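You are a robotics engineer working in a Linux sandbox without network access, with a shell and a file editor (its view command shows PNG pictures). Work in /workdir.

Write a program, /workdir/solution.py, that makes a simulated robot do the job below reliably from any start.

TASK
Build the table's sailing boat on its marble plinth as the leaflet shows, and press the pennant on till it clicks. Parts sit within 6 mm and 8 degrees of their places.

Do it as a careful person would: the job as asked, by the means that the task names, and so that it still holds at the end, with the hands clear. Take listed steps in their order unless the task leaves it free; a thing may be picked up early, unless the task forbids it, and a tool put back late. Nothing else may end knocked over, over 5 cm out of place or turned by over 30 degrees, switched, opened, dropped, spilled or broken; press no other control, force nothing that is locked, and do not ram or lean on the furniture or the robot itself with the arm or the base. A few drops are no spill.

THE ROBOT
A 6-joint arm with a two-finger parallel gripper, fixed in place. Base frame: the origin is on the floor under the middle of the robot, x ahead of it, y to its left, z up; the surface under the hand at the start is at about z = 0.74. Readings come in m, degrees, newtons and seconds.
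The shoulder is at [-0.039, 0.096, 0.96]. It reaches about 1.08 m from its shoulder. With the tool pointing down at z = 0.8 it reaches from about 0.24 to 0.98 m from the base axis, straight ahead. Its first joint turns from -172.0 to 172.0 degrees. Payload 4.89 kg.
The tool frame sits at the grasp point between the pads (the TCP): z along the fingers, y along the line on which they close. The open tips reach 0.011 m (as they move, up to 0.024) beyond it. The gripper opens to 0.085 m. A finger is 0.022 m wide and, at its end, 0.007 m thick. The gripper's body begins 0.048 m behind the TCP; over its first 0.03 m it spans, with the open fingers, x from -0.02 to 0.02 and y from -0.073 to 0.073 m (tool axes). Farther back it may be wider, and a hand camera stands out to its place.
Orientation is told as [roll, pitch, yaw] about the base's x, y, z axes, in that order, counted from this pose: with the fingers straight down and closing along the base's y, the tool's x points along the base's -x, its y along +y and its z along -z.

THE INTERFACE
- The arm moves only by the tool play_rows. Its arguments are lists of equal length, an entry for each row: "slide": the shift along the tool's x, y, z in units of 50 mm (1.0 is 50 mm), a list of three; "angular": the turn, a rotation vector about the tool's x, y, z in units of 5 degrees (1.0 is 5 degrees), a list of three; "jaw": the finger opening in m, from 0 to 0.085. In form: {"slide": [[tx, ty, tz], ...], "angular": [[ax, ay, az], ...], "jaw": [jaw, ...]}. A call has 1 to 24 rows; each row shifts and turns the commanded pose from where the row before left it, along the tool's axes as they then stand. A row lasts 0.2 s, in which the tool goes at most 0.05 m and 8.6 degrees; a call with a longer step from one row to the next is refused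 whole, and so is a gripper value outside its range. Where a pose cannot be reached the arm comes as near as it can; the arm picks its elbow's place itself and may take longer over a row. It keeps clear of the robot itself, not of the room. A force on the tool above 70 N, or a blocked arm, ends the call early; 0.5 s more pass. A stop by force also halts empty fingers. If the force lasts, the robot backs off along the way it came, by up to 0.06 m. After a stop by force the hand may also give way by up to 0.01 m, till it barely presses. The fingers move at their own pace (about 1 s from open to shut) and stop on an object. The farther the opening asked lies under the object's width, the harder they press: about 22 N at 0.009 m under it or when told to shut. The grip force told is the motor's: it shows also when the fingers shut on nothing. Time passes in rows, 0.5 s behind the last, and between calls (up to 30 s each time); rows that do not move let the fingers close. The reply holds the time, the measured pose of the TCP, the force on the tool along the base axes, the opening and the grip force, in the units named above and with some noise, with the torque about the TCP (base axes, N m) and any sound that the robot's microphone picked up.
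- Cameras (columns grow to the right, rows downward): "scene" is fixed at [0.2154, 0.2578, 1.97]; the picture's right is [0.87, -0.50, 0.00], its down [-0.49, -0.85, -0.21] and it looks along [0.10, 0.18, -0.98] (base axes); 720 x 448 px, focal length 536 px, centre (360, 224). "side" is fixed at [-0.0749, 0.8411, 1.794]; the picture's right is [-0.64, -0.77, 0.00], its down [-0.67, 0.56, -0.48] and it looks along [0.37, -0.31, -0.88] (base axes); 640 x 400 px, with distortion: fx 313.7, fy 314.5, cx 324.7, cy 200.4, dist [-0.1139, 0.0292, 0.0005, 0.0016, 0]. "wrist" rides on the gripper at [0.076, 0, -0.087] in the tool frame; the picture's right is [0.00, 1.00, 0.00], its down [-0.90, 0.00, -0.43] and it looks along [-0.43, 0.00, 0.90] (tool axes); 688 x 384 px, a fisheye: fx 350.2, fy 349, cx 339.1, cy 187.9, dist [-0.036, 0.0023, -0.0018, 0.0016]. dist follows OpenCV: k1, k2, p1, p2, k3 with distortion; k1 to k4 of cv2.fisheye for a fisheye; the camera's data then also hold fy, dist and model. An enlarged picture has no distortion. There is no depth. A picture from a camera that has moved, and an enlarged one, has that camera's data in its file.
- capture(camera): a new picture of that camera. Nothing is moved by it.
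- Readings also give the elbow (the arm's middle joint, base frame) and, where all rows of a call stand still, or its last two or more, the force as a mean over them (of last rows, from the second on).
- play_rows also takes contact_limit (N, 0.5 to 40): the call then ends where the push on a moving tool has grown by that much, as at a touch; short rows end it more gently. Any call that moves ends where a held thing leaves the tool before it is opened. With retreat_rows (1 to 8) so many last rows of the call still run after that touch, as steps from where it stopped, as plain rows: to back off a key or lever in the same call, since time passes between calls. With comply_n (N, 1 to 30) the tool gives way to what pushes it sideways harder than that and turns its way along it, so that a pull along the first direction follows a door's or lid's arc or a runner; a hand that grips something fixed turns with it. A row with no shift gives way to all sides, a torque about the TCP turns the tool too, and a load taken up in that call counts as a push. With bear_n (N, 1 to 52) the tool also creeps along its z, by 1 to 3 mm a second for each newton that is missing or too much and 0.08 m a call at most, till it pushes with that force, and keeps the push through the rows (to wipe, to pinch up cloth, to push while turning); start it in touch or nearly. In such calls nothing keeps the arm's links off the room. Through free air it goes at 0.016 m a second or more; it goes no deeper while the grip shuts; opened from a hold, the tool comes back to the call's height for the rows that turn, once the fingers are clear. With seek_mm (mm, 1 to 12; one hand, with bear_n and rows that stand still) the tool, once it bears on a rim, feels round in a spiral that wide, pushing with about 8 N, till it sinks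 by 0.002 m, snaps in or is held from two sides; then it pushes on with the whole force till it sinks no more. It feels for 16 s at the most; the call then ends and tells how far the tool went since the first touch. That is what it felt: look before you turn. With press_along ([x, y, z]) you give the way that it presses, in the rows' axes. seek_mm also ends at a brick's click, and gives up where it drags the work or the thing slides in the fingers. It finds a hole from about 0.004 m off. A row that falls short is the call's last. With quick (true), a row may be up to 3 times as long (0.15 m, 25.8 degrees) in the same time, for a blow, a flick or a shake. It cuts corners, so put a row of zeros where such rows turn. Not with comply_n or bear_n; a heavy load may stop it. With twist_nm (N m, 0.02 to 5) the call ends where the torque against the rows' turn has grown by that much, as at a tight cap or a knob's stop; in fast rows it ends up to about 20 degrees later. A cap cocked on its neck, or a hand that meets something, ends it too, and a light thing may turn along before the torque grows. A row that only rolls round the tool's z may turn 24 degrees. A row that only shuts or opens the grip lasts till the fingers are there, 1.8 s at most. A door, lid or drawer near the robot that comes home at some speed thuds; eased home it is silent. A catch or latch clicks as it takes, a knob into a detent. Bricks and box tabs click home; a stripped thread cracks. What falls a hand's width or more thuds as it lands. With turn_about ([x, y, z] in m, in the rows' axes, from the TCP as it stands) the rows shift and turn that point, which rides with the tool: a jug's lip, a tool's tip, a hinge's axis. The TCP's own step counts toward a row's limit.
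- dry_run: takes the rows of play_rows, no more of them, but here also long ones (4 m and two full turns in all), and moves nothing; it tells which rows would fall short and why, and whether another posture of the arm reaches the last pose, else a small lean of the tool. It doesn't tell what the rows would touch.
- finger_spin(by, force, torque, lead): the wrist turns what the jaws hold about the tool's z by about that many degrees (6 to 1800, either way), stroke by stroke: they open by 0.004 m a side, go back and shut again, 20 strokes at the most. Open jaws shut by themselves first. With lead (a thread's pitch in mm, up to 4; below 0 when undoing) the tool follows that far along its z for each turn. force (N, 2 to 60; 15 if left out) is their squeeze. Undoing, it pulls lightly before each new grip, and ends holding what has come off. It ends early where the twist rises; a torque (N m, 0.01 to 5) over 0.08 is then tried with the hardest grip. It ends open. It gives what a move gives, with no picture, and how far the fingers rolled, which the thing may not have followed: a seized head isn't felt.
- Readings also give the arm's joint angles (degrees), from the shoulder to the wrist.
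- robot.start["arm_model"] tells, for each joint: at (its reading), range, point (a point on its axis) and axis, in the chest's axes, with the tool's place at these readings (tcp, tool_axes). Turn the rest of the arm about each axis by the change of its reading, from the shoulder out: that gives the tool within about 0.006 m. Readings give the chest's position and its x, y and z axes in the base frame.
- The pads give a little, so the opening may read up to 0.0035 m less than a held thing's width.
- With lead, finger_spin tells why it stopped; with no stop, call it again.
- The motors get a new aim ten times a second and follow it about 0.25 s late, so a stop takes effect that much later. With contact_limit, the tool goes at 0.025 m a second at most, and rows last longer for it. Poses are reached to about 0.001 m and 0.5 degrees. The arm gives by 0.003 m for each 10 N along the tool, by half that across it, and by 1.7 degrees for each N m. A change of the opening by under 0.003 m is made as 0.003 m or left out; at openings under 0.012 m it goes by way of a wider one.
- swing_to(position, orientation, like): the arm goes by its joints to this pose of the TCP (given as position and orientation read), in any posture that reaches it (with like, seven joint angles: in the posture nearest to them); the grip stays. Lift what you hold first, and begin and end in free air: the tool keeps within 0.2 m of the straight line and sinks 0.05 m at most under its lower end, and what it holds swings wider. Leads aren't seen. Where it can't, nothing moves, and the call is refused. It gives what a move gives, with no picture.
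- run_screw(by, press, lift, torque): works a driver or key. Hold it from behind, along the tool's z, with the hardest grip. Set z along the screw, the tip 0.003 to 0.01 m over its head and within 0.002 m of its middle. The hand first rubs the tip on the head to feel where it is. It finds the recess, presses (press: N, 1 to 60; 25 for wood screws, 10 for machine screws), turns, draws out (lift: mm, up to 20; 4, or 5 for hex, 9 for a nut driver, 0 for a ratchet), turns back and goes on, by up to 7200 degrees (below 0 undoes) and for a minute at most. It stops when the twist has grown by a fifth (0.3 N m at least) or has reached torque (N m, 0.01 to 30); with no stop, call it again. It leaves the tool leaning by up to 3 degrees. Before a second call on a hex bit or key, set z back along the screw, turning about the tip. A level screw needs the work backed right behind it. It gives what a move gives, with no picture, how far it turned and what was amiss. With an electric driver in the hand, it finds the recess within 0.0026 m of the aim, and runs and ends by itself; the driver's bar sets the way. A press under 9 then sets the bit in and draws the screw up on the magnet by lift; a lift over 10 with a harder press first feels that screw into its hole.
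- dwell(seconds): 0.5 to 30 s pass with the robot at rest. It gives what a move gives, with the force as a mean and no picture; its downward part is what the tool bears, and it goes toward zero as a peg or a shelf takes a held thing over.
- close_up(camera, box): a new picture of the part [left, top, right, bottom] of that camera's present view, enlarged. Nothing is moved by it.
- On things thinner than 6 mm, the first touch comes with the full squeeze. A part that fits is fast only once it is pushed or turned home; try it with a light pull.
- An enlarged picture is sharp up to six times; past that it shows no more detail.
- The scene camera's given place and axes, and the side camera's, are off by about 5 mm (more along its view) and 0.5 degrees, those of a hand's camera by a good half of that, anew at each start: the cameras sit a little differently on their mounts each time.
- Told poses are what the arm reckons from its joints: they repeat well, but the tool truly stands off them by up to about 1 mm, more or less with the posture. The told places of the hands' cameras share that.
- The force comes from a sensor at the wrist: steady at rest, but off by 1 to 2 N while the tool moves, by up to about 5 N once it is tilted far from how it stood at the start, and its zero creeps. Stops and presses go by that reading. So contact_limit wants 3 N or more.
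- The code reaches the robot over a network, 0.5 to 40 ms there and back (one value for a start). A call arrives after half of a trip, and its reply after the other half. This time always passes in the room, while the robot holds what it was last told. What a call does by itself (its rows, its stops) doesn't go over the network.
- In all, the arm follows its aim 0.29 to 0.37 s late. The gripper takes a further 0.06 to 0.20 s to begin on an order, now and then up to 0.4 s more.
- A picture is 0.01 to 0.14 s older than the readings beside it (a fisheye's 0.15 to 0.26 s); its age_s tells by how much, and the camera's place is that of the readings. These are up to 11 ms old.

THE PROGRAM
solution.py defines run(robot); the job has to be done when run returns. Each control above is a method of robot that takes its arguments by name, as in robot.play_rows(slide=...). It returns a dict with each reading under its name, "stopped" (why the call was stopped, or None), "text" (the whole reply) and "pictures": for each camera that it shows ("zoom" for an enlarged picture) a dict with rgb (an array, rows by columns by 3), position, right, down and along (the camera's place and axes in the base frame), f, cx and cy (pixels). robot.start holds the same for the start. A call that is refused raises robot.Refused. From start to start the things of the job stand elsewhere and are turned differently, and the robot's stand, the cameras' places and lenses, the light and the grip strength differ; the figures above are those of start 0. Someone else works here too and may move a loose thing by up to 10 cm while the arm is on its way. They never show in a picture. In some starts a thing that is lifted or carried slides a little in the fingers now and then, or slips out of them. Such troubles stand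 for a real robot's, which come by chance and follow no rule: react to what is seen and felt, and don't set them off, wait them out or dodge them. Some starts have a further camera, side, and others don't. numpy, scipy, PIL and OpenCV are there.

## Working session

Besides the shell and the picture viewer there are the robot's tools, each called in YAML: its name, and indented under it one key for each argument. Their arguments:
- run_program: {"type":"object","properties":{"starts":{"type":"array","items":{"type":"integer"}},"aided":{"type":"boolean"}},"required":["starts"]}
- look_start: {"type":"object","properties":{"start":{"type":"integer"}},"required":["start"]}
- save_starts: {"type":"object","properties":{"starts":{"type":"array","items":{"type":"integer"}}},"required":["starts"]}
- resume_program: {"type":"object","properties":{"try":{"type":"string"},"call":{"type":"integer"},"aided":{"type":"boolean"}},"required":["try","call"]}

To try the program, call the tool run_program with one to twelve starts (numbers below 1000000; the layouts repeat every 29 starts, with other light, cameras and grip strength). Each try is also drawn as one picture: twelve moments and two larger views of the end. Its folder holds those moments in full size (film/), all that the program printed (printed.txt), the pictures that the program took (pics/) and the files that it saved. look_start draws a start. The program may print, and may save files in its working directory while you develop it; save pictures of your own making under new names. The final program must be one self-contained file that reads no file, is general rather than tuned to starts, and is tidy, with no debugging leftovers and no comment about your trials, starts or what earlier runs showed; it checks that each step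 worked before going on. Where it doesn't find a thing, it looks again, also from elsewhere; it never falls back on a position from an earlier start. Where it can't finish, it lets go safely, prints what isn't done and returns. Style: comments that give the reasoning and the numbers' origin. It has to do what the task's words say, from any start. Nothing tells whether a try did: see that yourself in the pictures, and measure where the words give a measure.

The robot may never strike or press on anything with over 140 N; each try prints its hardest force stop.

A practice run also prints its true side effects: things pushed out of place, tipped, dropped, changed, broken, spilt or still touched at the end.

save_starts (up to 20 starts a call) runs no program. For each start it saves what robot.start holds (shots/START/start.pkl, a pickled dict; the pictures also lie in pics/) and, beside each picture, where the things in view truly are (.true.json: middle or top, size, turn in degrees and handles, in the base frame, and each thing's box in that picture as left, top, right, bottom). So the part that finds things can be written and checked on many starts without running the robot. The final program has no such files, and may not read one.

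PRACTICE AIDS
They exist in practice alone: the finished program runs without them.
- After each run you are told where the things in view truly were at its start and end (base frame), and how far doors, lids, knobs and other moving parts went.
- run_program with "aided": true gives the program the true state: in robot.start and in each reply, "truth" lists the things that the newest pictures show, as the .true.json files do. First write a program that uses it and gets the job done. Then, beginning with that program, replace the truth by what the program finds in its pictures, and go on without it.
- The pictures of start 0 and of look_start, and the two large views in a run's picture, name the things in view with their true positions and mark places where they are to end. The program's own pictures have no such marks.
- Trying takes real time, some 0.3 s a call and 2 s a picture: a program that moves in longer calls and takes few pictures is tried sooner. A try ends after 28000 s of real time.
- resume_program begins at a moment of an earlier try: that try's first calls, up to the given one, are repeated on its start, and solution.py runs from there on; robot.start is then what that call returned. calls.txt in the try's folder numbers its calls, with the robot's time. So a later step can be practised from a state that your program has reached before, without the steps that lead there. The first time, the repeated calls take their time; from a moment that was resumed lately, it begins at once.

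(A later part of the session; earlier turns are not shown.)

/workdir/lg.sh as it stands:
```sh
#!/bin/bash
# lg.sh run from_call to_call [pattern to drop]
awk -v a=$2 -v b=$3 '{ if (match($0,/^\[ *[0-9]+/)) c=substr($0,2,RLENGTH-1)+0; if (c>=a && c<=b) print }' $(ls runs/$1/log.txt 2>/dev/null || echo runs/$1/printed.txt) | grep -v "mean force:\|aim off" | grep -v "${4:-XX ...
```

```bash
cd /workdir; ./lg.sh 036_start64 0 215 "presence\|feel" | head -120
```

```text
[112     0] build hull
[112     0] DONE hull [-0.39 -0.37  0.55] [-0.01 -0.07 -0.2 ] cpu 1 pics 0
[112     0] build cabin
[112     0]  refresh
[113     0]   measure cabin
[116   336]    fit#1 cabin q=0.00 d=0.99 moved [0. 0. 0.] [0. 0. 0.] err [-269.73 -259.23   -5.6 ]
[116   336]    fit#2 cabin q=0.00 d=0.99 moved [0. 0. 0.] [0. 0. 0.] err [-269.73 -259.23   -5.6 ]
[116   336]    fit#3 cabin q=0.00 d=0.99 moved [0. 0. 0.] [0. 0. 0.] err [-269.73 -259.23   -5.6 ]
[116   336]    fit#4 cabin q=0.00 d=0.99 moved [0. 0. 0.] [0. 0. 0.] err [-269.73 -259.23   -5.6 ]
[116   336]   measure -> False
[116   336]   find cabin
[116   336]    identify cabin
[119   342]     fit#5 cabin q=0.09 d=0.88 moved [ 1.91  0.01 -0.52] [-0.03 -1.1   0.03] err [-25.33 -24.84   1.99]
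[119   342]     fit#6 cabin q=0.08 d=0.88 moved [-1.65  0.06  1.55] [ 0.21 -1.33  0.03] err [-25.47 -24.76   1.99]
[119   342]     fit#7 cabin q=0.08 d=0.88 moved [ 1.49 -0.04  0.55] [-0.21  1.12  0.04] err [-25.29 -24.82   1.99]
[119   342]     fit#8 cabin q=0.09 d=0.87 moved [-2.01 -0.01 -1.51] [ 0.26  1.26 -0.08] err [-25.38 -24.79   1.98]
[119   342]     fit#9 cabin q=0.04 d=0.94 moved [-0.01 -0.02 -2.87] [-0.04  1.19 -0.02] err [-23.1  -28.48   2.01]
[119   342]     fit#10 cabin q=0.09 d=0.87 moved [ 0.8   0.02 -0.32] [0.05 0.5  0.  ] err [-26.22 -24.74   2.  ]
[119   342]     fit#11 cabin q=0.09 d=0.88 moved [-0.76 -0.02  0.11] [-0.08 -0.47 -0.02] err [-26.16 -24.72   2.  ]
[119   342]     fit#12 cabin q=0.10 d=0.87 moved [-0.86 -0.05 -0.1 ] [ 0.01  0.47 -0.09] err [-26.11 -24.75   1.97]
[122   348]     fit#13 cabin q=0.09 d=0.97 moved [-0.83  0.29  0.56] [-3.72  1.02  6.76] err [-40.14 -32.59  74.91]
[122   348]     fit#14 cabin q=0.07 d=0.96 moved [-0.66  0.78  0.3 ] [ 1.16 -0.36  0.53] err [-38.81 -32.56  76.13]
[122   348]     fit#15 cabin q=0.11 d=0.89 moved [-0.04  1.01 -0.37] [-0.59 -1.93  1.44] err [-39.3  -34.34  75.75]
[122   348]     fit#16 cabin q=0.02 d=0.96 moved [2.26 3.93 4.43] [ 3.02 -6.07  5.44] err [-37.05 -32.48  73.85]
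[122   348]     fit#17 cabin q=0.10 d=0.92 moved [-0.08 -0.06 -2.56] [2.2  5.98 1.68] err [-40.65 -33.07  75.73]
[122   348]     fit#18 cabin q=0.10 d=0.97 moved [ 0.05  0.33 -0.32] [-0.    0.19  0.31] err [-39.94 -32.33  74.84]
[122   348]     fit#19 cabin q=0.09 d=0.97 moved [ 0.14  0.   -0.12] [-0.   -0.54 -0.02] err [-40.2  -32.29  74.75]
[122   348]     fit#20 cabin q=0.09 d=0.97 moved [-0.12  0.13  0.14] [-0.    0.09 -0.49] err [-39.84 -32.34  74.94]
[122   348]    identify -> False
[122   348]    identify cabin
[125   359]     fit#21 cabin q=0.07 d=0.87 moved [ 0.05 -0.01  3.72] [-0.09 -4.81 -0.02] err [-45.23   9.54   1.99]
[125   359]     fit#22 cabin q=0.06 d=0.90 moved [ 0.98  0.01 -0.54] [ 0.08 -2.59 -0.  ] err [-45.04   9.41   2.  ]
[125   359]     fit#23 cabin q=0.06 d=0.90 moved [-0.98 -0.01 -2.66] [-0.1   2.55  0.01] err [-45.02   9.48   2.  ]
[125   359]     fit#24 cabin q=0.06 d=0.90 moved [0.07 0.01 0.6 ] [ 0.09  2.62 -0.  ] err [-45.05   9.46   2.  ]
[125   359]     fit#25 cabin q=0.06 d=0.93 moved [-1.04  0.02  0.06] [0.05 1.95 0.03] err [-43.65   7.04   2.  ]
[125   359]     fit#26 cabin q=0.22 d=0.89 moved [-2.75 -0.18 -3.17] [-1.    8.03  0.14] err [-46.31   9.2    1.96]
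[125   359]     fit#27 cabin q=0.23 d=0.88 moved [2.31 0.23 3.28] [ 1.02 -8.05  0.14] err [-46.31   9.19   1.96]
[125   359]     fit#28 cabin q=0.21 d=0.88 moved [-0.5   0.12 -3.09] [ 1.04  8.06 -0.15] err [-46.3    9.18   1.96]
[128   365]     fit#29 cabin q=0.04 d=0.94 moved [-0.49 -0.62 -0.31] [-2.05  1.62 -1.28] err [-81.83 -30.14  63.29]
[128   365]     fit#30 cabin q=0.03 d=0.96 moved [-0.32  0.94 -0.77] [ 2.95 -0.02  0.21] err [-81.33 -31.65  60.47]
[128   365]     fit#31 cabin q=0.05 d=0.92 moved [ 0.91 -1.62 -0.17] [ 0.64 -4.08  0.61] err [-76.21 -34.24  57.42]
[128   365]     fit#32 cabin q=0.06 d=0.89 moved [1.87 2.17 2.09] [ 3.04 -0.59  5.78] err [-80.37 -29.74  69.44]
[128   365]     fit#33 cabin q=0.02 d=0.98 moved [-0.32  0.06  1.8 ] [ 4.1  -4.38 -1.73] err [-84.33 -27.25  68.84]
[128   365]     fit#34 cabin q=0.04 d=0.94 moved [ 0.14 -1.12 -0.93] [-4.08 -0.15 -0.29] err [-81.36 -29.26  63.65]
[128   365]     fit#35 cabin q=0.03 d=0.96 moved [-0.25  0.72 -0.89] [3.12 1.25 0.16] err [-81.63 -29.81  63.44]
[128   365]     fit#36 cabin q=0.04 d=0.94 moved [-0.19  0.37  0.99] [ 3.67 -0.24  0.36] err [-81.56 -29.23  63.58]
[128   365]    identify -> False
[128   365]    identify cabin
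[132   381]     fit#37 cabin q=0.06 d=0.93 moved [-1.02  0.09  0.25] [0.33 0.9  0.  ] err [-34.59  -7.75   1.97]
[132   381]     fit#38 cabin q=0.05 d=0.96 moved [ 0.19  0.01 -0.48] [ 0.05 -1.05  0.01] err [-33.75  -7.45   2.  ]
[132   381]     fit#39 cabin q=0.06 d=0.93 moved [-1.93 -0.03 -1.26] [ 0.01  1.35 -0.08] err [-35.42  -7.63   2.  ]
[132   381]     fit#40 cabin q=0.06 d=0.93 moved [-0.54  0.07  0.47] [0.1  1.12 0.12] err [-33.39  -7.44   2.  ]
[132   381]     fit#41 cabin q=0.09 d=0.96 moved [-0.62  2.68 -0.07] [0.09 0.12 3.99] err [-31.98  -8.58  -5.99]
[132   381]     fit#42 cabin q=0.06 d=0.93 moved [-0.99 -0.02 -0.85] [ 0.1   1.76 -0.09] err [-35.26  -7.6    1.97]
[132   381]     fit#43 cabin q=0.06 d=0.96 moved [ 0.17 -0.03 -0.01] [-0.56 -0.99  0.06] err [-34.59  -7.34   1.94]
[132   381]     fit#44 cabin q=0.07 d=0.93 moved [-1.64 -0.05 -0.13] [-0.27  1.28  0.05] err [-33.17  -7.39   1.95]
[136   392]     fit#45 cabin q=0.14 d=0.82 moved [-1.89 -0.88 -0.45] [ 0.16  1.29 -4.57] err [-16.   -10.89  13.82]
[136   392]     fit#46 cabin q=0.15 d=0.84 moved [-1.24 -2.98 -0.64] [-4.2  -0.6  -3.27] err [-17.44 -10.58   8.55]
[136   392]     fit#47 cabin q=0.10 d=0.88 moved [4.97 1.62 3.25] [-1.61 -4.36  5.13] err [-13.06  -9.88  15.33]
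[136   392]     fit#48 cabin q=0.13 d=0.88 moved [1.43 3.84 0.59] [6.65 1.98 5.34] err [-16.16 -11.11   8.84]
[136   392]     fit#49 cabin q=0.09 d=0.89 moved [ 1.3  -2.77  1.21] [ 2.57  3.28 -6.15] err [-16.43  -7.32   9.35]
[136   392]     fit#50 cabin q=0.20 d=0.87 moved [-1.7   1.63  2.99] [ 9.46 -0.07  1.  ] err [-16.49 -11.47  10.62]
[136   392]     fit#51 cabin q=0.12 d=0.89 moved [ 1.44  0.21 -0.16] [0.5  0.01 0.03] err [-14.83 -10.7   12.97]
[136   392]     fit#52 cabin q=0.11 d=0.88 moved [1.34 0.06 0.15] [0.52 0.07 0.37] err [-14.87 -10.78  13.05]
[136   392]    identify -> False
[139   401]    identify cabin
[142   408]     fit#53 cabin q=0.67 d=0.54 moved [ 1.19 -0.97  0.4 ] [-0.97 -0.07 -0.46] err [ 0.99  0.96 -5.59]
[142   408]     fit#54 cabin q=0.66 d=0.61 moved [-1.19  0.6   0.35] [ 0.95  0.06 -0.46] err [ 0.99  0.95 -5.58]
[142   408]     fit#55 cabin q=0.57 d=0.64 moved [-1.18 -0.26 -0.35] [ 0.98 -0.06  0.46] err [ 0.99  0.95 -5.59]
[142   408]     fit#56 cabin q=0.58 d=0.60 moved [ 1.18  0.63 -0.4 ] [-0.96  0.04  0.45] err [ 0.99  0.95 -5.58]
[142   408]     fit#57 cabin q=0.39 d=0.75 moved [ 0.3  -0.36  1.92] [ 0.23  0.14 -0.91] err [-5.77 -3.16  2.04]
[142   408]     fit#58 cabin q=0.59 d=0.60 moved [ 0.02 -0.05  0.  ] [-0.24 -0.03 -0.02] err [ 1.    0.96 -5.58]
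[142   408]     fit#59 cabin q=0.58 d=0.63 moved [ 0.    0.05 -0.  ] [ 0.25  0.01 -0.01] err [ 1.    0.97 -5.59]
[142   408]     fit#60 cabin q=0.67 d=0.60 moved [-0.    0.04  0.01] [ 0.24 -0.03  0.01] err [ 1.    0.96 -5.59]
[142   408]    identify -> True
[142   408]  pick cabin
[142   408]   route
[142   408]   route -> hull w 0.036 tcp [-0.    0.   27.61] z [ 0.  0. -1.] 0.7s
[145   414]   fit#61 cabin q=0.48 d=0.71 moved [ 0.68  0.99 -0.05] [-0.18 -0.08  0.08] err [ 2.18  0.87 -5.68]
[145   414]   relocate cabin
[145   414]    measure cabin 0.008
[151   423]     fit#62 cabin q=0.26 d=0.79 moved [ 0.53 -0.27 -0.48] [0.4  0.84 0.81] err [ 0.75  0.04 -5.72]
[151   423]     fit#63 cabin q=0.24 d=0.79 moved [ 0.08 -0.01  0.01] [-0.01 -0.32 -0.3 ] err [ 0.67 -0.03 -5.6 ]
[151   423]     fit#64 cabin q=0.24 d=0.79 moved [-0.09 -0.28 -0.3 ] [ 0.01  0.4  -0.37] err [ 0.65 -0.04 -5.58]
[151   423]     fit#65 cabin q=0.25 d=0.80 moved [0.04 0.27 0.27] [ 0.29 -0.35  0.34] err [ 0.69 -0.02 -5.59]
[151   423]    measure -> False
[151   423]    identify cabin
[154   426]     fit#66 cabin q=0.70 d=0.56 moved [ 0.3  -0.29  0.44] [-0.7  -0.14 -0.43] err [ 1.13  0.73 -5.58]
[154   426]     fit#67 cabin q=0.69 d=0.52 moved [-0.3  -0.06  0.32] [ 0.7   0.14 -0.42] err [ 1.14  0.73 -5.58]
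[154   426]     fit#68 cabin q=0.60 d=0.59 moved [-0.25  0.3  -0.32] [ 0.7  -0.14  0.43] err [ 1.13  0.73 -5.58]
[154   426]     fit#69 cabin q=0.60 d=0.59 moved [ 0.25  0.03 -0.43] [-0.72  0.14  0.42] err [ 1.14  0.73 -5.59]
[154   426]     fit#70 cabin q=0.42 d=0.66 moved [-0.67  0.22  2.96] [0.37 0.48 0.38] err [-5.73 -3.06  1.99]
[154   426]     fit#71 cabin q=0.60 d=0.59 moved [-0.   -0.01 -0.02] [-0.07  0.   -0.  ] err [ 1.13  0.73 -5.55]
[154   426]     fit#72 cabin q=0.60 d=0.59 moved [ 0.01  0.01 -0.02] [ 0.08 -0.02  0.01] err [ 1.12  0.73 -5.54]
[154   426]     fit#73 cabin q=0.69 d=0.52 moved [0.   0.02 0.03] [ 0.09  0.02 -0.01] err [ 1.12  0.73 -5.54]
[154   426]    identify -> True
Trying again, as the cabin was not as it had been seen.
[154   426]  refresh
[155   426]  pick cabin
[155   426]   route
[155   426]   route -> hull w 0.036 tcp [-0.    0.   27.61] z [ 0.  0. -1.] 0.6s
[158   434]   fit#74 cabin q=0.37 d=0.87 moved [-1.05  0.9  -0.07] [-0.17 -0.17  0.01] err [ 1.41  2.12 -5.73]
[158   434]   relocate cabin
[158   434]    measure cabin 0.008
[165   445]     fit#75 cabin q=0.24 d=0.75 moved [-0.13 -0.37 -0.66] [0.37 1.41 1.08] err [ 0.44  0.19 -5.66]
[165   445]     fit#76 cabin q=0.24 d=0.74 moved [ 0.61 -0.03  0.07] [ 0.11 -1.67 -1.56] err [ 0.13 -0.4  -5.06]
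[165   445]     fit#77 cabin q=0.24 d=0.74 moved [-0.63 -1.17 -1.23] [-0.08  1.63 -1.52] err [ 0.15 -0.39 -5.08]
[165   445]     fit#78 cabin q=0.25 d=0.74 moved [-0.07  1.18  1.23] [ 0.56 -1.49  1.41] err [ 0.17 -0.35 -5.04]
[165   445]    measure -> False
[165   445]    identify cabin
[168   448]     fit#79 cabin q=0.22 d=0.78 moved [0.42 0.46 0.07] [-0.13 -0.29  1.43] err [-1.95 -2.81 -6.  ]
[168   448]     fit#80 cabin q=0.36 d=0.75 moved [-0.58 -0.26  1.4 ] [ 0.05  0.8  -0.67] err [-0.14 -0.51  2.  ]
[168   448]     fit#81 cabin q=0.40 d=0.75 moved [ 0.26  0.3  -2.08] [-0.07  0.86  0.76] err [-0.16 -0.5   1.99]
[168   448]     fit#82 cabin q=0.40 d=0.67 moved [-0.27  0.31 -1.39] [ 0.07 -0.86  0.76] err [-0.16 -0.5   1.99]
[168   448]     fit#83 cabin q=0.36 d=0.74 moved [ 0.61 -0.14  1.96] [ 0.   -0.67 -0.45] err [-0.08 -0.55  2.04]
[168   448]     fit#84 cabin q=0.20 d=0.84 moved [-0.   -0.13 -0.15] [-0.15  0.47 -0.21] err [-1.89 -2.87 -6.04]
[168   448]     fit#85 cabin q=0.17 d=0.91 moved [ 0.32 -0.03  0.16] [ 0.09 -0.26 -0.1 ] err [-2.1  -2.59 -6.06]
[168   448]     fit#86 cabin q=0.21 d=0.83 moved [ 1.66  0.02 -0.05] [ 0.08 -0.04 -0.07] err [-2.84 -1.42 -6.08]
[172   458]     fit#87 cabin q=0.68 d=0.45 moved [-0.01 -2.43  3.79] [-13.45  -3.89   1.52] err [ 0.01  0.13 -0.64]
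[172   458]     fit#88 cabin q=0.77 d=0.22 moved [ 1.26 -0.47  2.52] [ -9.59 -10.71  -0.45] err [ 0.01  0.13 -0.64]
```

```bash
cd /workdir && ls && wc -l src/*.py && cat build.sh && ls runs | tail -20
```

```text
build.sh
corpus.pk
dev
lg.sh
log.txt
mont.py
pics
runs
shots
sm.sh
solution.py
src
src_016
start0
v
    27 src/00_head.py
    78 src/10_geometry.py
   140 src/20_shapes.py
   114 src/25_parts.py
    25 src/30_hand.py
    93 src/32_arm_model.py
   335 src/40_fit.py
   184 src/45_search.py
   160 src/50_room.py
   142 src/55_arm.py
   133 src/60_world.py
   310 src/65_holds.py
   202 src/70_eyes.py
   270 src/75_scout.py
   382 src/80_builder.py
  2595 total
#!/bin/bash
# build.sh            -> final solution.py
# build.sh dev [state.pkl] -> with logging hooks (and a resumed world)
cd /workdir
cat src/*.py > solution.py
if [ "$1" = dev ]; then
  cat dev/hooks.py >> solution.py
  echo "DROP = [$DROP]; LAY = [$LAY]" >> solution.py
  if [ -n "$2" ]; then python -c "import pickle,sys;b=open('$2','rb').read();print('RESUME =',b);print('resume at call',pickle.loads(b)[-1],file=sys.stderr)" >> solution.py; else echo "RESUME = None" >> solution.py; fi
fi
python -c "import solution"
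030_start47
030_start48
030_start58
030_start59
030_start60
030_start61
030_start62
031_start30
032_start30
032_start58
033_start30
033_start58
034_start30
034_start63
034_start64
034_start65
034_start66
034_start67
035_start64
036_start64
```

```bash
cd /workdir && cat src/70_eyes.py
```

```text
# --------------------------------------------------------------------------- taking pictures

SKY = TABLE + 0.22            # above the tallest mast in its block
FOLDED = (3, 95, 98, 90)      # joints two to five for a hand drawn in, 0.35 m over the table
WOODEN = [PAINT[paint] for paint in ("wood", "pine", "brass", "orange")]


def some(points, count=40):
    """An even sample of a cloud."""
    return points[::max(1, len(points) // count)]


def cheapest(options, extra):
    """Of (cost, option) pairs, the option that is cheapest with its extra cost; or None.

    The extra costs take long to work out, so they are asked for only while they can matter.
    """
    best = np.inf, None
    for cost, option in sorted(options, key=itemgetter(0)):
        if cost >= best[0]:
            break
        best = min(best, (cost + extra(option), option), key=itemgetter(0))
    return best[1]


def plainly_seen(eye, points, screens, behind):
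    """The share of the points that no screen hides, and that have no wood behind them."""
    rays = unit(points - eye)
    free = trace(eye, rays, screens)[0] > np.linalg.norm(points - eye, axis=1) - 0.002
    return float(np.mean(free & ~np.isin(trace(eye, rays, behind)[3], WOODEN)))


class Eyes:
    """Takes pictures, and brings the arm to where a camera sees what is wanted."""

    def __init__(self, arm, world):
        self.arm, self.world = arm, world
        self.lenses = arm.robot.start["pictures"]
        self.wrist_fix = np.eye(4)        # how the hand's camera sits off its told pose
        self.scene = Picture(self.lenses["scene"])        # keeps the scene camera's true pose
        self.scene.hidden = arm_mask(self.scene, arm.joints)
        self.table_pixels = None
        self.outline_table(self.scene)

    def outline_table(self, picture):
        self.table_pixels = table_outline(picture)
        self.world.cloth = picture.at_height(self.table_pixels, TABLE)[:, :2].astype(np.float32)

    def from_above(self, data):
        picture = Picture(data, self.arm.tool, self.arm.width).seen_from(self.scene.camera)
        picture.hidden = arm_mask(picture, self.arm.joints)
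        return picture

    def overview(self, new_outline=False):
        """A picture of the scene camera, in which all but the table top is masked."""
        self.arm.rest()
        picture = self.from_above(self.arm.robot.capture(camera="scene")["pictures"]["scene"])
        picture.hand += self.arm.carried(self.arm.tool)
        if new_outline:
            self.outline_table(picture)
        table = cv2.fillConvexPoly(np.zeros(picture.hidden.shape, np.uint8), self.table_pixels, 1)
        picture.hidden |= table == 0
        return picture

    def aside_poses(self):
        """Two poses that keep the arm out of the scene camera's way, the nearer one first."""
        moments = cv2.moments(self.world.cloth)
        x, y = np.array([moments["m10"], moments["m01"]]) / moments["m00"] - SHOULDER[:2]
        now = self.arm.joints
        # The hand stands 15 degrees left of the upper arm, so it comes 60 degrees to either side.
        bases = np.degrees(np.arctan2(y, x)) + (-80, 45)
        bases = np.clip(bases, JOINT_LOW[0] + 1, JOINT_HIGH[0] - 1)
        return [posture([base, *FOLDED, np.clip(now[5], -160, 160)])[0]
                for base in sorted(bases, key=lambda base: abs(base - now[0]))]

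    def enlarge(self, camera, pixels, border):
        """The data of an enlarged, square picture round some pixels of a camera's view."""
        size = np.array(self.lenses[camera]["rgb"].shape[1::-1])
        pixels = np.clip(pixels, 0, size)
        half = np.ptp(pixels, axis=0).max() / 2 + border
        half = np.clip(half, size.max() / 12, size.min() / 2 - 1)       # sixfold is the sharpest
        middle = np.clip((pixels.min(0) + pixels.max(0)) / 2, half + 0.5, size - half - 0.5)
        corners = np.r_[middle - half, middle + half].tolist()
        self.arm.rest()
        return self.arm.robot.close_up(camera=camera, box=corners)["pictures"]["zoom"]

    def close_up(self, points, margin=0.01):
        """An enlarged picture from the hand of the points, as far as its camera sees them."""
        lens = self.lenses["wrist"]
        local = apply(inverse(self.arm.tool @ CAMERA), points)
        off_axis = np.arctan2(np.hypot(local[:, 0], local[:, 1]), local[:, 2])[:, None]
        pixels = unit(local[:, :2]) * lens["f"] * off_axis * (1 + lens["dist"][0] * off_axis ** 2)
        data = self.enlarge("wrist", pixels + (lens["cx"], lens["cy"]),
                            margin * lens["f"] / np.median(local[:, 2]))
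        picture = Picture(data, self.arm.tool, self.arm.width)
        picture.cloth = self.world.cloth
        return picture.seen_from(picture.mount @ self.wrist_fix)

    def close_up_from_above(self, points):
        picture = self.from_above(self.enlarge("scene", self.scene.project(points), 15))
        picture.play = 0.002      # its pose was found at the table's level, and the arm errs too
        return picture

    def move(self, options, extra, gap, floor=TABLE):
        """Goes to the cheapest of some (cost, tool pose) pairs that leaves the given gap."""
        arm, room = self.arm, Room(self.world.bodies(), floor)
        jaw, load = arm.width if arm.part else OPEN, arm.load
        reachable = [(cost + 0.5 * travel(arm.joints, joints), (tool, joints))
                     for cost, tool in options if (joints := joints_for(tool)) is not None]
        best = cheapest(reachable, lambda option: extra(*option)
                        if room.gap(option[1], jaw, load) > gap else np.inf)
        if best is None:
            raise Trouble("the arm finds no place to look from")
        arm.go(room, best[0])

    def view(self, points, others, margin=0.01, headings=None, lean=0, floor=TABLE):
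        """Goes to where the hand's camera sees the points past the other bodies, and looks.

        The look is to have one of the `headings`, and the hand about the given `lean`; the camera
        looks 25.5 degrees flatter than the hand leans.
        """
        middle = (points.min(0) + points.max(0)) / 2
        # The picture spans 31 degrees to each side, and the fingers reach 0.13 m past the camera.
        distance = max(0.19, 2.0 * (np.linalg.norm(points - middle, axis=1).max() + margin))
        hand = hand_shape(round((self.arm.width if self.arm.part else OPEN) * 1000))
        options = []
        for yaw, tilt, more in product(range(0, 360, 15), (-15, 0, 15, 30), (0, 0.05, 0.12, 0.2)):
            astray = np.abs((yaw - np.array(headings or yaw) + 180) % 360 - 180).min()
            options.append(((astray + abs(tilt - lean)) / 40 + more / 0.1,
                            pose(middle) @ turn("z", yaw) @ turn("y", 180 - tilt)
                            @ pose(-apply(CAMERA, (0, 0, distance + more)))))

        def hidden(tool, _):
            eye = apply(tool, CAMERA[:3, 3])
            screens = [*others, (hand, tool), *self.arm.carried(tool)]
            return (5 - 4 * in_sight(eye, some(points), screens)
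                    - plainly_seen(eye, some(points), [], others))

        self.move(options, hidden, 0.028, floor)
        picture = self.close_up(points, margin)
        picture.hand += self.arm.carried(self.arm.tool)
        return picture

    def view_berth(self, hover, mouth, carrier):
        """A picture from beside a berth, of the held part and of the hole or peg it is to meet.

        Right over the berth the part would hide the hole, and wood does not show before wood.
        """
        arm, bodies = self.arm, self.world.bodies()
        hand, others = hand_shape(round(arm.width * 1000)), self.world.bodies([carrier])
        load = arm.load
        heights = apply(hover, load)[:, 2]
        foot = some(load[heights < heights.min() + 0.02])

        def unclear(tool, _):
            camera = tool @ CAMERA
            local = apply(inverse(camera), mouth)
            framed = np.mean(np.all(np.abs(local[:, :2]) < local[:, 2:] * (0.8, 0.5), axis=1))
            screens = [*others, (hand, tool), *arm.carried(tool)]
            return 0.3 * (2 - plainly_seen(camera[:3, 3], apply(tool, foot), [], bodies)
                          - framed * plainly_seen(camera[:3, 3], some(mouth), screens, others))

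        self.move([(up + out, shifted(hover, out * turn("z", yaw)[:3, 0] + up * UP))
                   for up, out, yaw in product((0, 0.02, 0.05, 0.1, 0.16), (0.03, 0.05, 0.08, 0.12),
                                               range(0, 360, 30))], unclear, 0.012)
        return self.close_up(np.vstack([apply(arm.tool, load), mouth]))

    def view_held(self):
        """Pictures of the held part from both cameras.

        The hand's camera sees a flat part edge on, and cannot tell how far it has slid or swung
        between the pads. So the hand leans aside till the scene camera sees the part's side.
        It stays well over the table, and each new call looks from a new angle.
        """
        arm, bodies, eye = self.arm, self.world.bodies(), self.scene.eye
        hand, load = hand_shape(round(arm.width * 1000)), some(arm.load, 80)

        def unclear(tool, joints):
            points = apply(tool, load)
            rays = unit(points - eye)
            middles, radii = arm_cover(joints)
            passes = np.linalg.norm(np.cross(middles - eye, rays[:, None]), axis=2)
            on_cloth = [cv2.pointPolygonTest(self.table_pixels, pixel, True) > 15
                        for pixel in self.scene.project(points).tolist()]
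            share = np.mean(np.all(passes > radii, axis=1) & on_cloth)
            return 2 - (1.5 * share * plainly_seen(eye, points, [(hand, tool)], bodies)
                        + 0.5 * plainly_seen(apply(tool, CAMERA[:3, 3]), points, [], bodies))

        options = []
        for x, y, z, yaw, lean in product((-0.2, -0.1, 0, 0.1, 0.2), (-0.2, -0.1, 0, 0.1, 0.2),
                                          (0.16, 0.26), range(0, 360, 30), (-60, -45, 45, 60)):
            tool = (pose(self.world.places["plinth"][:3, 3] + (x, y, z))
                    @ turn("z", yaw) @ turn("x", 180 + lean))
            if difference(tool, arm.tool)[1] > 40:
                edgewise = 1 - abs(tool[:3, 1] @ unit(tool[:3, 3] - eye))
                near_edge = max(0, 0.25 - self.world.on_cloth(tool[:3, 3]))
                options.append((edgewise + 5 * near_edge, tool))
        self.move(options, unclear, 0.025)
        points = apply(arm.tool, arm.load)
        return [self.close_up(points), self.close_up_from_above(points)]
```

```bash
cd /workdir && cat src/75_scout.py
```

```text
# --------------------------------------------------------------------------- finding things

PRESENT = 0.15        # a thing scores 0.25 to 0.75 where it is, and under 0.15 elsewhere
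LOOSE_PARTS = ("hull", "cabin", "lifebuoy", "rudder", "wheel")
ASLANT = (55, 125, 235, 305)      # headings, from the bow, that show a part's lean both ways


def yaw_step(shape):
    return 6 if shape.radius > 0.08 else 15


def lying(name, shift, yaw):
    """The spreads for a thing on a flat. A part may rock by 1 mm; the plinth and blocks cannot."""
    rise = 1.0 if name in STEPS else 0.05
    tilt = np.degrees(rise / 1000 / SHAPES[name].radius)
    return spreads((shift, shift, rise / 2), (tilt, tilt, yaw))


def best_of(fits, enough=np.inf):
    """The best of some fits; the rest is not worked out once one is good enough."""
    best = None
    for one in fits:
        if best is None or one.merit > best.merit + 0.05:       # the earlier ones are likelier
            best = one
        if best.merit > enough:
            break
    return best


class Scout:
    """Finds the things, and keeps their places in the world up to date."""

    def __init__(self, eyes):
        self.eyes, self.arm, self.world = eyes, eyes.arm, eyes.world

    def company(self, name):
        """A thing's shape with all that rides on it, and the other bodies."""
        return self.world.assembly(name), self.world.bodies(self.world.family(name))

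    def candidates(self, picture, name, count=3):
        """The likeliest places of a thing in a wide picture, the best one first."""
        shape, others = self.company(name)
        evidence = Evidence(picture, others, shape.radius, picture.eye[2] - TABLE)
        found = []
        for pixel in evidence.spots(shape, 6):
            # A part that has fallen may lie on top of whatever is known to stand there.
            reach = evidence.picture.trace([pixel], others if name in STEPS else [])[0][0]
            flat = max(TABLE, picture.eye[2] + reach * evidence.picture.rays([pixel])[0, 2])
            middle = flat + apply(RESTS[name][0], shape.middle)[2]
            x, y, _ = evidence.picture.at_height([pixel], middle)[0]
            found += evidence.search(shape, RESTS[name], np.array([x, y, flat]),
                                     0.6 * shape.radius, yaw_step(shape))
        if shape.radius < 0.08:
            return leading(found, shape, count, apart=180)
        fits = [fit([picture], shape, place, spreads((10, 10, 0.1), (0.01, 0.01, 5)), others, 0.016)
                for place in leading(found, shape, count)]
        fits.sort(key=lambda one: -one.support - evidence.presence(shape, one.place)[0])
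        return [one.place for one in fits]

    def best_fit(self, name, pictures, evidences, found, spread):
        """Fits the leading guesses; returns the best place, or None if none is borne out."""
        shape, others = self.company(name)

        def rated(guess):
            one = fit(pictures, shape, guess, spread, others, min(0.012, shape.radius / 6))
            presence = np.mean([evidence.presence(shape, one.place)[0] for evidence in evidences])
            # Glare, or wood behind wood, lowers the presence; a fine outline makes up for that.
            merit = one.support + presence
            return merit * (one.sound and (presence > PRESENT or merit > 0.85)), one.place

        best = max(map(rated, leading(found, shape, 5)), key=itemgetter(0))
        turned = [rated(best[1] @ twin) for twin in TWINS.get(name, [])]
        merit, place = max([best, *turned], key=itemgetter(0))
        return place if merit else None

    def identify(self, name, guess):
        """Looks at a likely place from close by: does the thing lie there, and how?"""
        shape, others = self.company(name)
        self.world.set(name, guess)
        points, spot = apply(guess, shape.cloud), apply(guess, shape.middle)
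        pictures, evidences = [], []

        def look(*how):
            pictures.append(self.eyes.view(points, others, *how))
            distance = np.linalg.norm(spot - pictures[-1].eye)
            evidences.append(Evidence(pictures[-1], others, shape.radius, distance))

        look(0.03)
        ground = self.world.ground(spot + 0.005 * UP, self.world.family(name))
        found = evidences[0].search(shape, RESTS[name], ground, 0.03, yaw_step(shape))
        place = self.best_fit(name, pictures, evidences, found, lying(name, 5, 8))
        if place is None and name in STEPS and evidences[0].shows_paint(shape):
            # It may lean on something or lie on it; a second side tells how high it is.
            look(0.04, [heading(pictures[0].camera) - 90 + side for side in (-110, 110)], 15)
            found = search_in_space(evidences, shape, spot + 0.015 * UP, 0.04)
            place = self.best_fit(name, pictures, evidences, found, spreads(6, 15))
        if place is not None:
            self.world.set(name, place)
        return place is not None

    def wide_pictures(self):
        """Ever new pictures of the table: with the arm on either side, then from the hand."""
        for aside in self.eyes.aside_poses():
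            self.arm.go(Room(self.world.bodies()), aside)
            yield self.eyes.overview()
        for x, y in product((0, -0.3, 0.3), (0, -0.2, 0.2)):
            patch = box((x - 0.13, x + 0.13), (y - 0.1, y + 0.1), (0,))
            points = apply(self.world.places["plinth"], patch)
            yield self.eyes.view(points, self.world.bodies(), 0.04)

    def find(self, name, first=()):
        """Looks for a thing in the given pictures, then in new ones, till it is identified."""
        tried = []
        for picture in chain(first, self.wide_pictures()):
            for guess in self.candidates(picture, name):
                spot = apply(guess, SHAPES[name].middle)
                if sum(np.linalg.norm(spot - other) < 0.015 for other in tried) < 2:
                    tried.append(spot)
                    if self.identify(name, guess):
                        return
        raise Hopeless(f"the {name} is nowhere to be seen")

    def refit(self, name, pictures, width=0.004, rises=(0,), twins=()):
        """Fits a thing where it is thought to be, and notes its place if the fit is sound."""
        shape, place, others = SHAPES[name], self.world.places[name], self.world.bodies([name])
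        if self.world.berths[name] and name != "hull":        # it can only rock in its hole
            swing = np.degrees(0.002 / min(shape.radius, 0.06))
            spread, frame = spreads((1, 1, 2 if len(rises) > 1 else 1), swing), place
        else:
            spread, frame = lying(name, 2, 3), None

        def fits(guesses):
            return (fit(pictures, shape, guess, spread, others, width, frame) for guess in guesses)

        best = best_of(fits(shifted(place, rise * UP) for rise in rises), 0.45)
        best = best_of([best, *fits(best.place @ twin for twin in twins)])
        if best.sound:
            self.world.set(name, best.place)
        return best

    def measure(self, name, sides=1, width=0.004):
        """Refits a thing in new views. It may sit higher or lower on its peg than was thought."""
        place, others = self.world.places[name], self.world.bodies([name])
        points = apply(place, SHAPES[name].cloud)
        headings, pictures = [heading(place) + yaw for yaw in ASLANT], []
        for _ in range(sides):
            pictures.append(self.eyes.view(points, others, 0.012, headings, 15))
            used = heading(pictures[-1].camera) - 90
            headings = [one for one in headings if np.cos(np.radians(one - used)) < 0.1]
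        rises = (0, 0.005, 0.01, -0.005, 0.016) if self.world.berths[name] else (0,)
        twins = TWINS[name] if name == "cabin" else ()        # it fits its peg either way round
        return self.refit(name, pictures, width, rises, twins).sound

    def confirm(self, name):
        """Makes sure how a part stands. All else is aimed from the hull, so it gets two views."""
        if not self.measure(name, 2 if name == "hull" else 1):
            self.relocate(name)

    def relocate(self, name):
        """Finds a thing that a picture did not show as expected: first from two other sides."""
        if self.measure(name, 2, 0.008):
            return
        # It may have been moved together with what it rides on.
        base, stayed = name, self.world.places[name]
        while self.world.berths[base]:
            base = self.world.berths[base].carrier
        if base != name:
            if not self.measure(base, 2, 0.008):
                self.find(base)
            moved = difference(stayed, self.world.places[name])[0] > 0.002
            if moved and self.measure(name, 2, 0.008):
                return
        if not self.identify(name, stayed):
            self.find(name)

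    def refresh(self):
        """Checks in an overview that nothing has been moved, and finds what has."""
        picture = self.eyes.overview()
        evidence = Evidence(picture, [(SHAPES["leaflet"], self.world.places["leaflet"])], 0.02, 1.0)
        loose = [name for name, berth in self.world.berths.items()
                 if not berth and name != "leaflet"]
        for name in loose:
            shape, others = self.company(name)
            place = self.world.places[name]
            score, seen = evidence.presence(shape, place)
            seen *= in_sight(picture.eye, some(apply(place, shape.cloud)), others)
            if seen > 0.7 and score < PRESENT and not self.measure(name):
                self.find(name, [picture])

    def roughly(self, name, guess, picture, others):
        """A large thing's place to a few millimetres, before the hand's camera is calibrated."""
        shape, spot = SHAPES[name], guess[:3, 3]
        evidence = Evidence(picture, others, shape.radius, np.linalg.norm(spot - picture.eye))
        best = leading(evidence.search(shape, RESTS[name], spot, 0.04, yaw_step(shape)), shape, 1)
        return fit([picture], shape, best[0], lying(name, 8, 5), others, 0.012).place

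    def look_into_block(self, guess):
        """Tells which block stands at a place, and which way round, by the parts that it holds."""
        plain = SHAPES["sail block"]
        others = self.world.bodies(SPARE_X)
        room_taken = apply(guess, box(*zip(plain.low, (*plain.high[:2], SKY - TABLE))))
        outward = min((heading(guess) + yaw for yaw in (90, 270)),
                      key=lambda yaw: -turn("z", yaw)[:2, 0] @ guess[:2, 3])
        picture = self.eyes.view(room_taken, [], 0.02, [outward], 15, SKY)
        place = self.roughly("sail block", guess, picture, others)
        evidence = Evidence(picture, [*others, (plain, place)], 0.05,
                            np.linalg.norm(place[:3, 3] - picture.eye))

        def merit(option):
            return np.mean([evidence.presence(SHAPES[part], option[1] @ berth.offset, 4)[0]
                            for part, berth in STOWED.items() if berth.carrier == option[0]])

        *_, second, best = sorted(product(SPARE_X, (place, place @ turn("z", 180))), key=merit)
        if merit(best) - merit(second) < 0.2:         # the true one leads by 0.4 or more
            raise Trouble("a block is not where the overview showed it")
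        return *best, picture

    def calibrate_wrist(self):
        """Finds how the hand's camera sits, and the plinth's exact place, from four sides."""
        shape, others = self.company("plinth")
        guess = self.world.places["plinth"]
        first = self.eyes.view(apply(guess, shape.cloud), others, 0.03)
        place = self.roughly("plinth", guess, first, others)
        points = apply(place, shape.cloud)
        pictures = [self.eyes.view(points, others, 0.015, [heading(place) + yaw], lean)
                    for yaw, lean in ((60, 15), (120, -15), (240, 15), (300, -15))]
        # The task gives about 3 mm and 0.3 degrees for the camera, and 1 mm for the arm.
        fix, plinth = calibrate(pictures, [(shape, place)], spreads(3, 0.4), lying("plinth", 6, 2))
        if plinth.support < 0.6:      # views that agree bear out 0.85 of the outline or more
            raise Trouble("the views of the plinth do not agree")
        self.eyes.wrist_fix = fix
        # The name plate and the thick peg tell the bow from the stern.
        either = [fit(pictures, shape, place, spreads(0.2, 0.05), others, 0.001)
                  for place in (plinth.place, plinth.place @ turn("z", 180))]
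        self.world.set("plinth", max(either, key=lambda one: one.support).place)

    def survey(self, aside):
        """Finds everything on the table. The hand stays high till the masts are known."""
        world, eyes = self.world, self.eyes
        self.arm.go(Room(world.bodies(), SKY), aside)
        world.places.clear()
        world.berths.clear()
        overview = eyes.overview(new_outline=True)
        for name in ("leaflet", "plinth", *SPARE_X, "hull"):
            world.set(name, self.candidates(overview, name)[0])
        rough = dict(world.places)

        blocks = [self.look_into_block(rough[name]) for name in SPARE_X]
        if blocks[0][0] == blocks[1][0]:
            raise Trouble("the two blocks cannot be told apart")
        for block, place, _ in blocks:
            world.set(block, place)
        for part, berth in STOWED.items():
            world.set(part, world.place_of(berth))
        self.calibrate_wrist()
        for block, _, picture in blocks:
            for name in world.family(block):
                self.refit(name, [picture.seen_from(picture.mount @ eyes.wrist_fix)], 0.008)

        # The plinth and the blocks are now known well enough to tell how the scene camera hangs.
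        anchors = [(SHAPES[name], world.places[name]) for name in ("plinth", *SPARE_X)]
        overview.mount = shifted(overview.camera, (world.places["plinth"] - rough["plinth"])[:3, 3])
        calibrate([overview], anchors, spreads(15, 0.7))
        eyes.scene.camera = overview.camera
        for name in ("leaflet", *LOOSE_PARTS):
            world.set(name, self.candidates(overview, name)[0])
        for name in LOOSE_PARTS:
            self.find(name, [overview])
```

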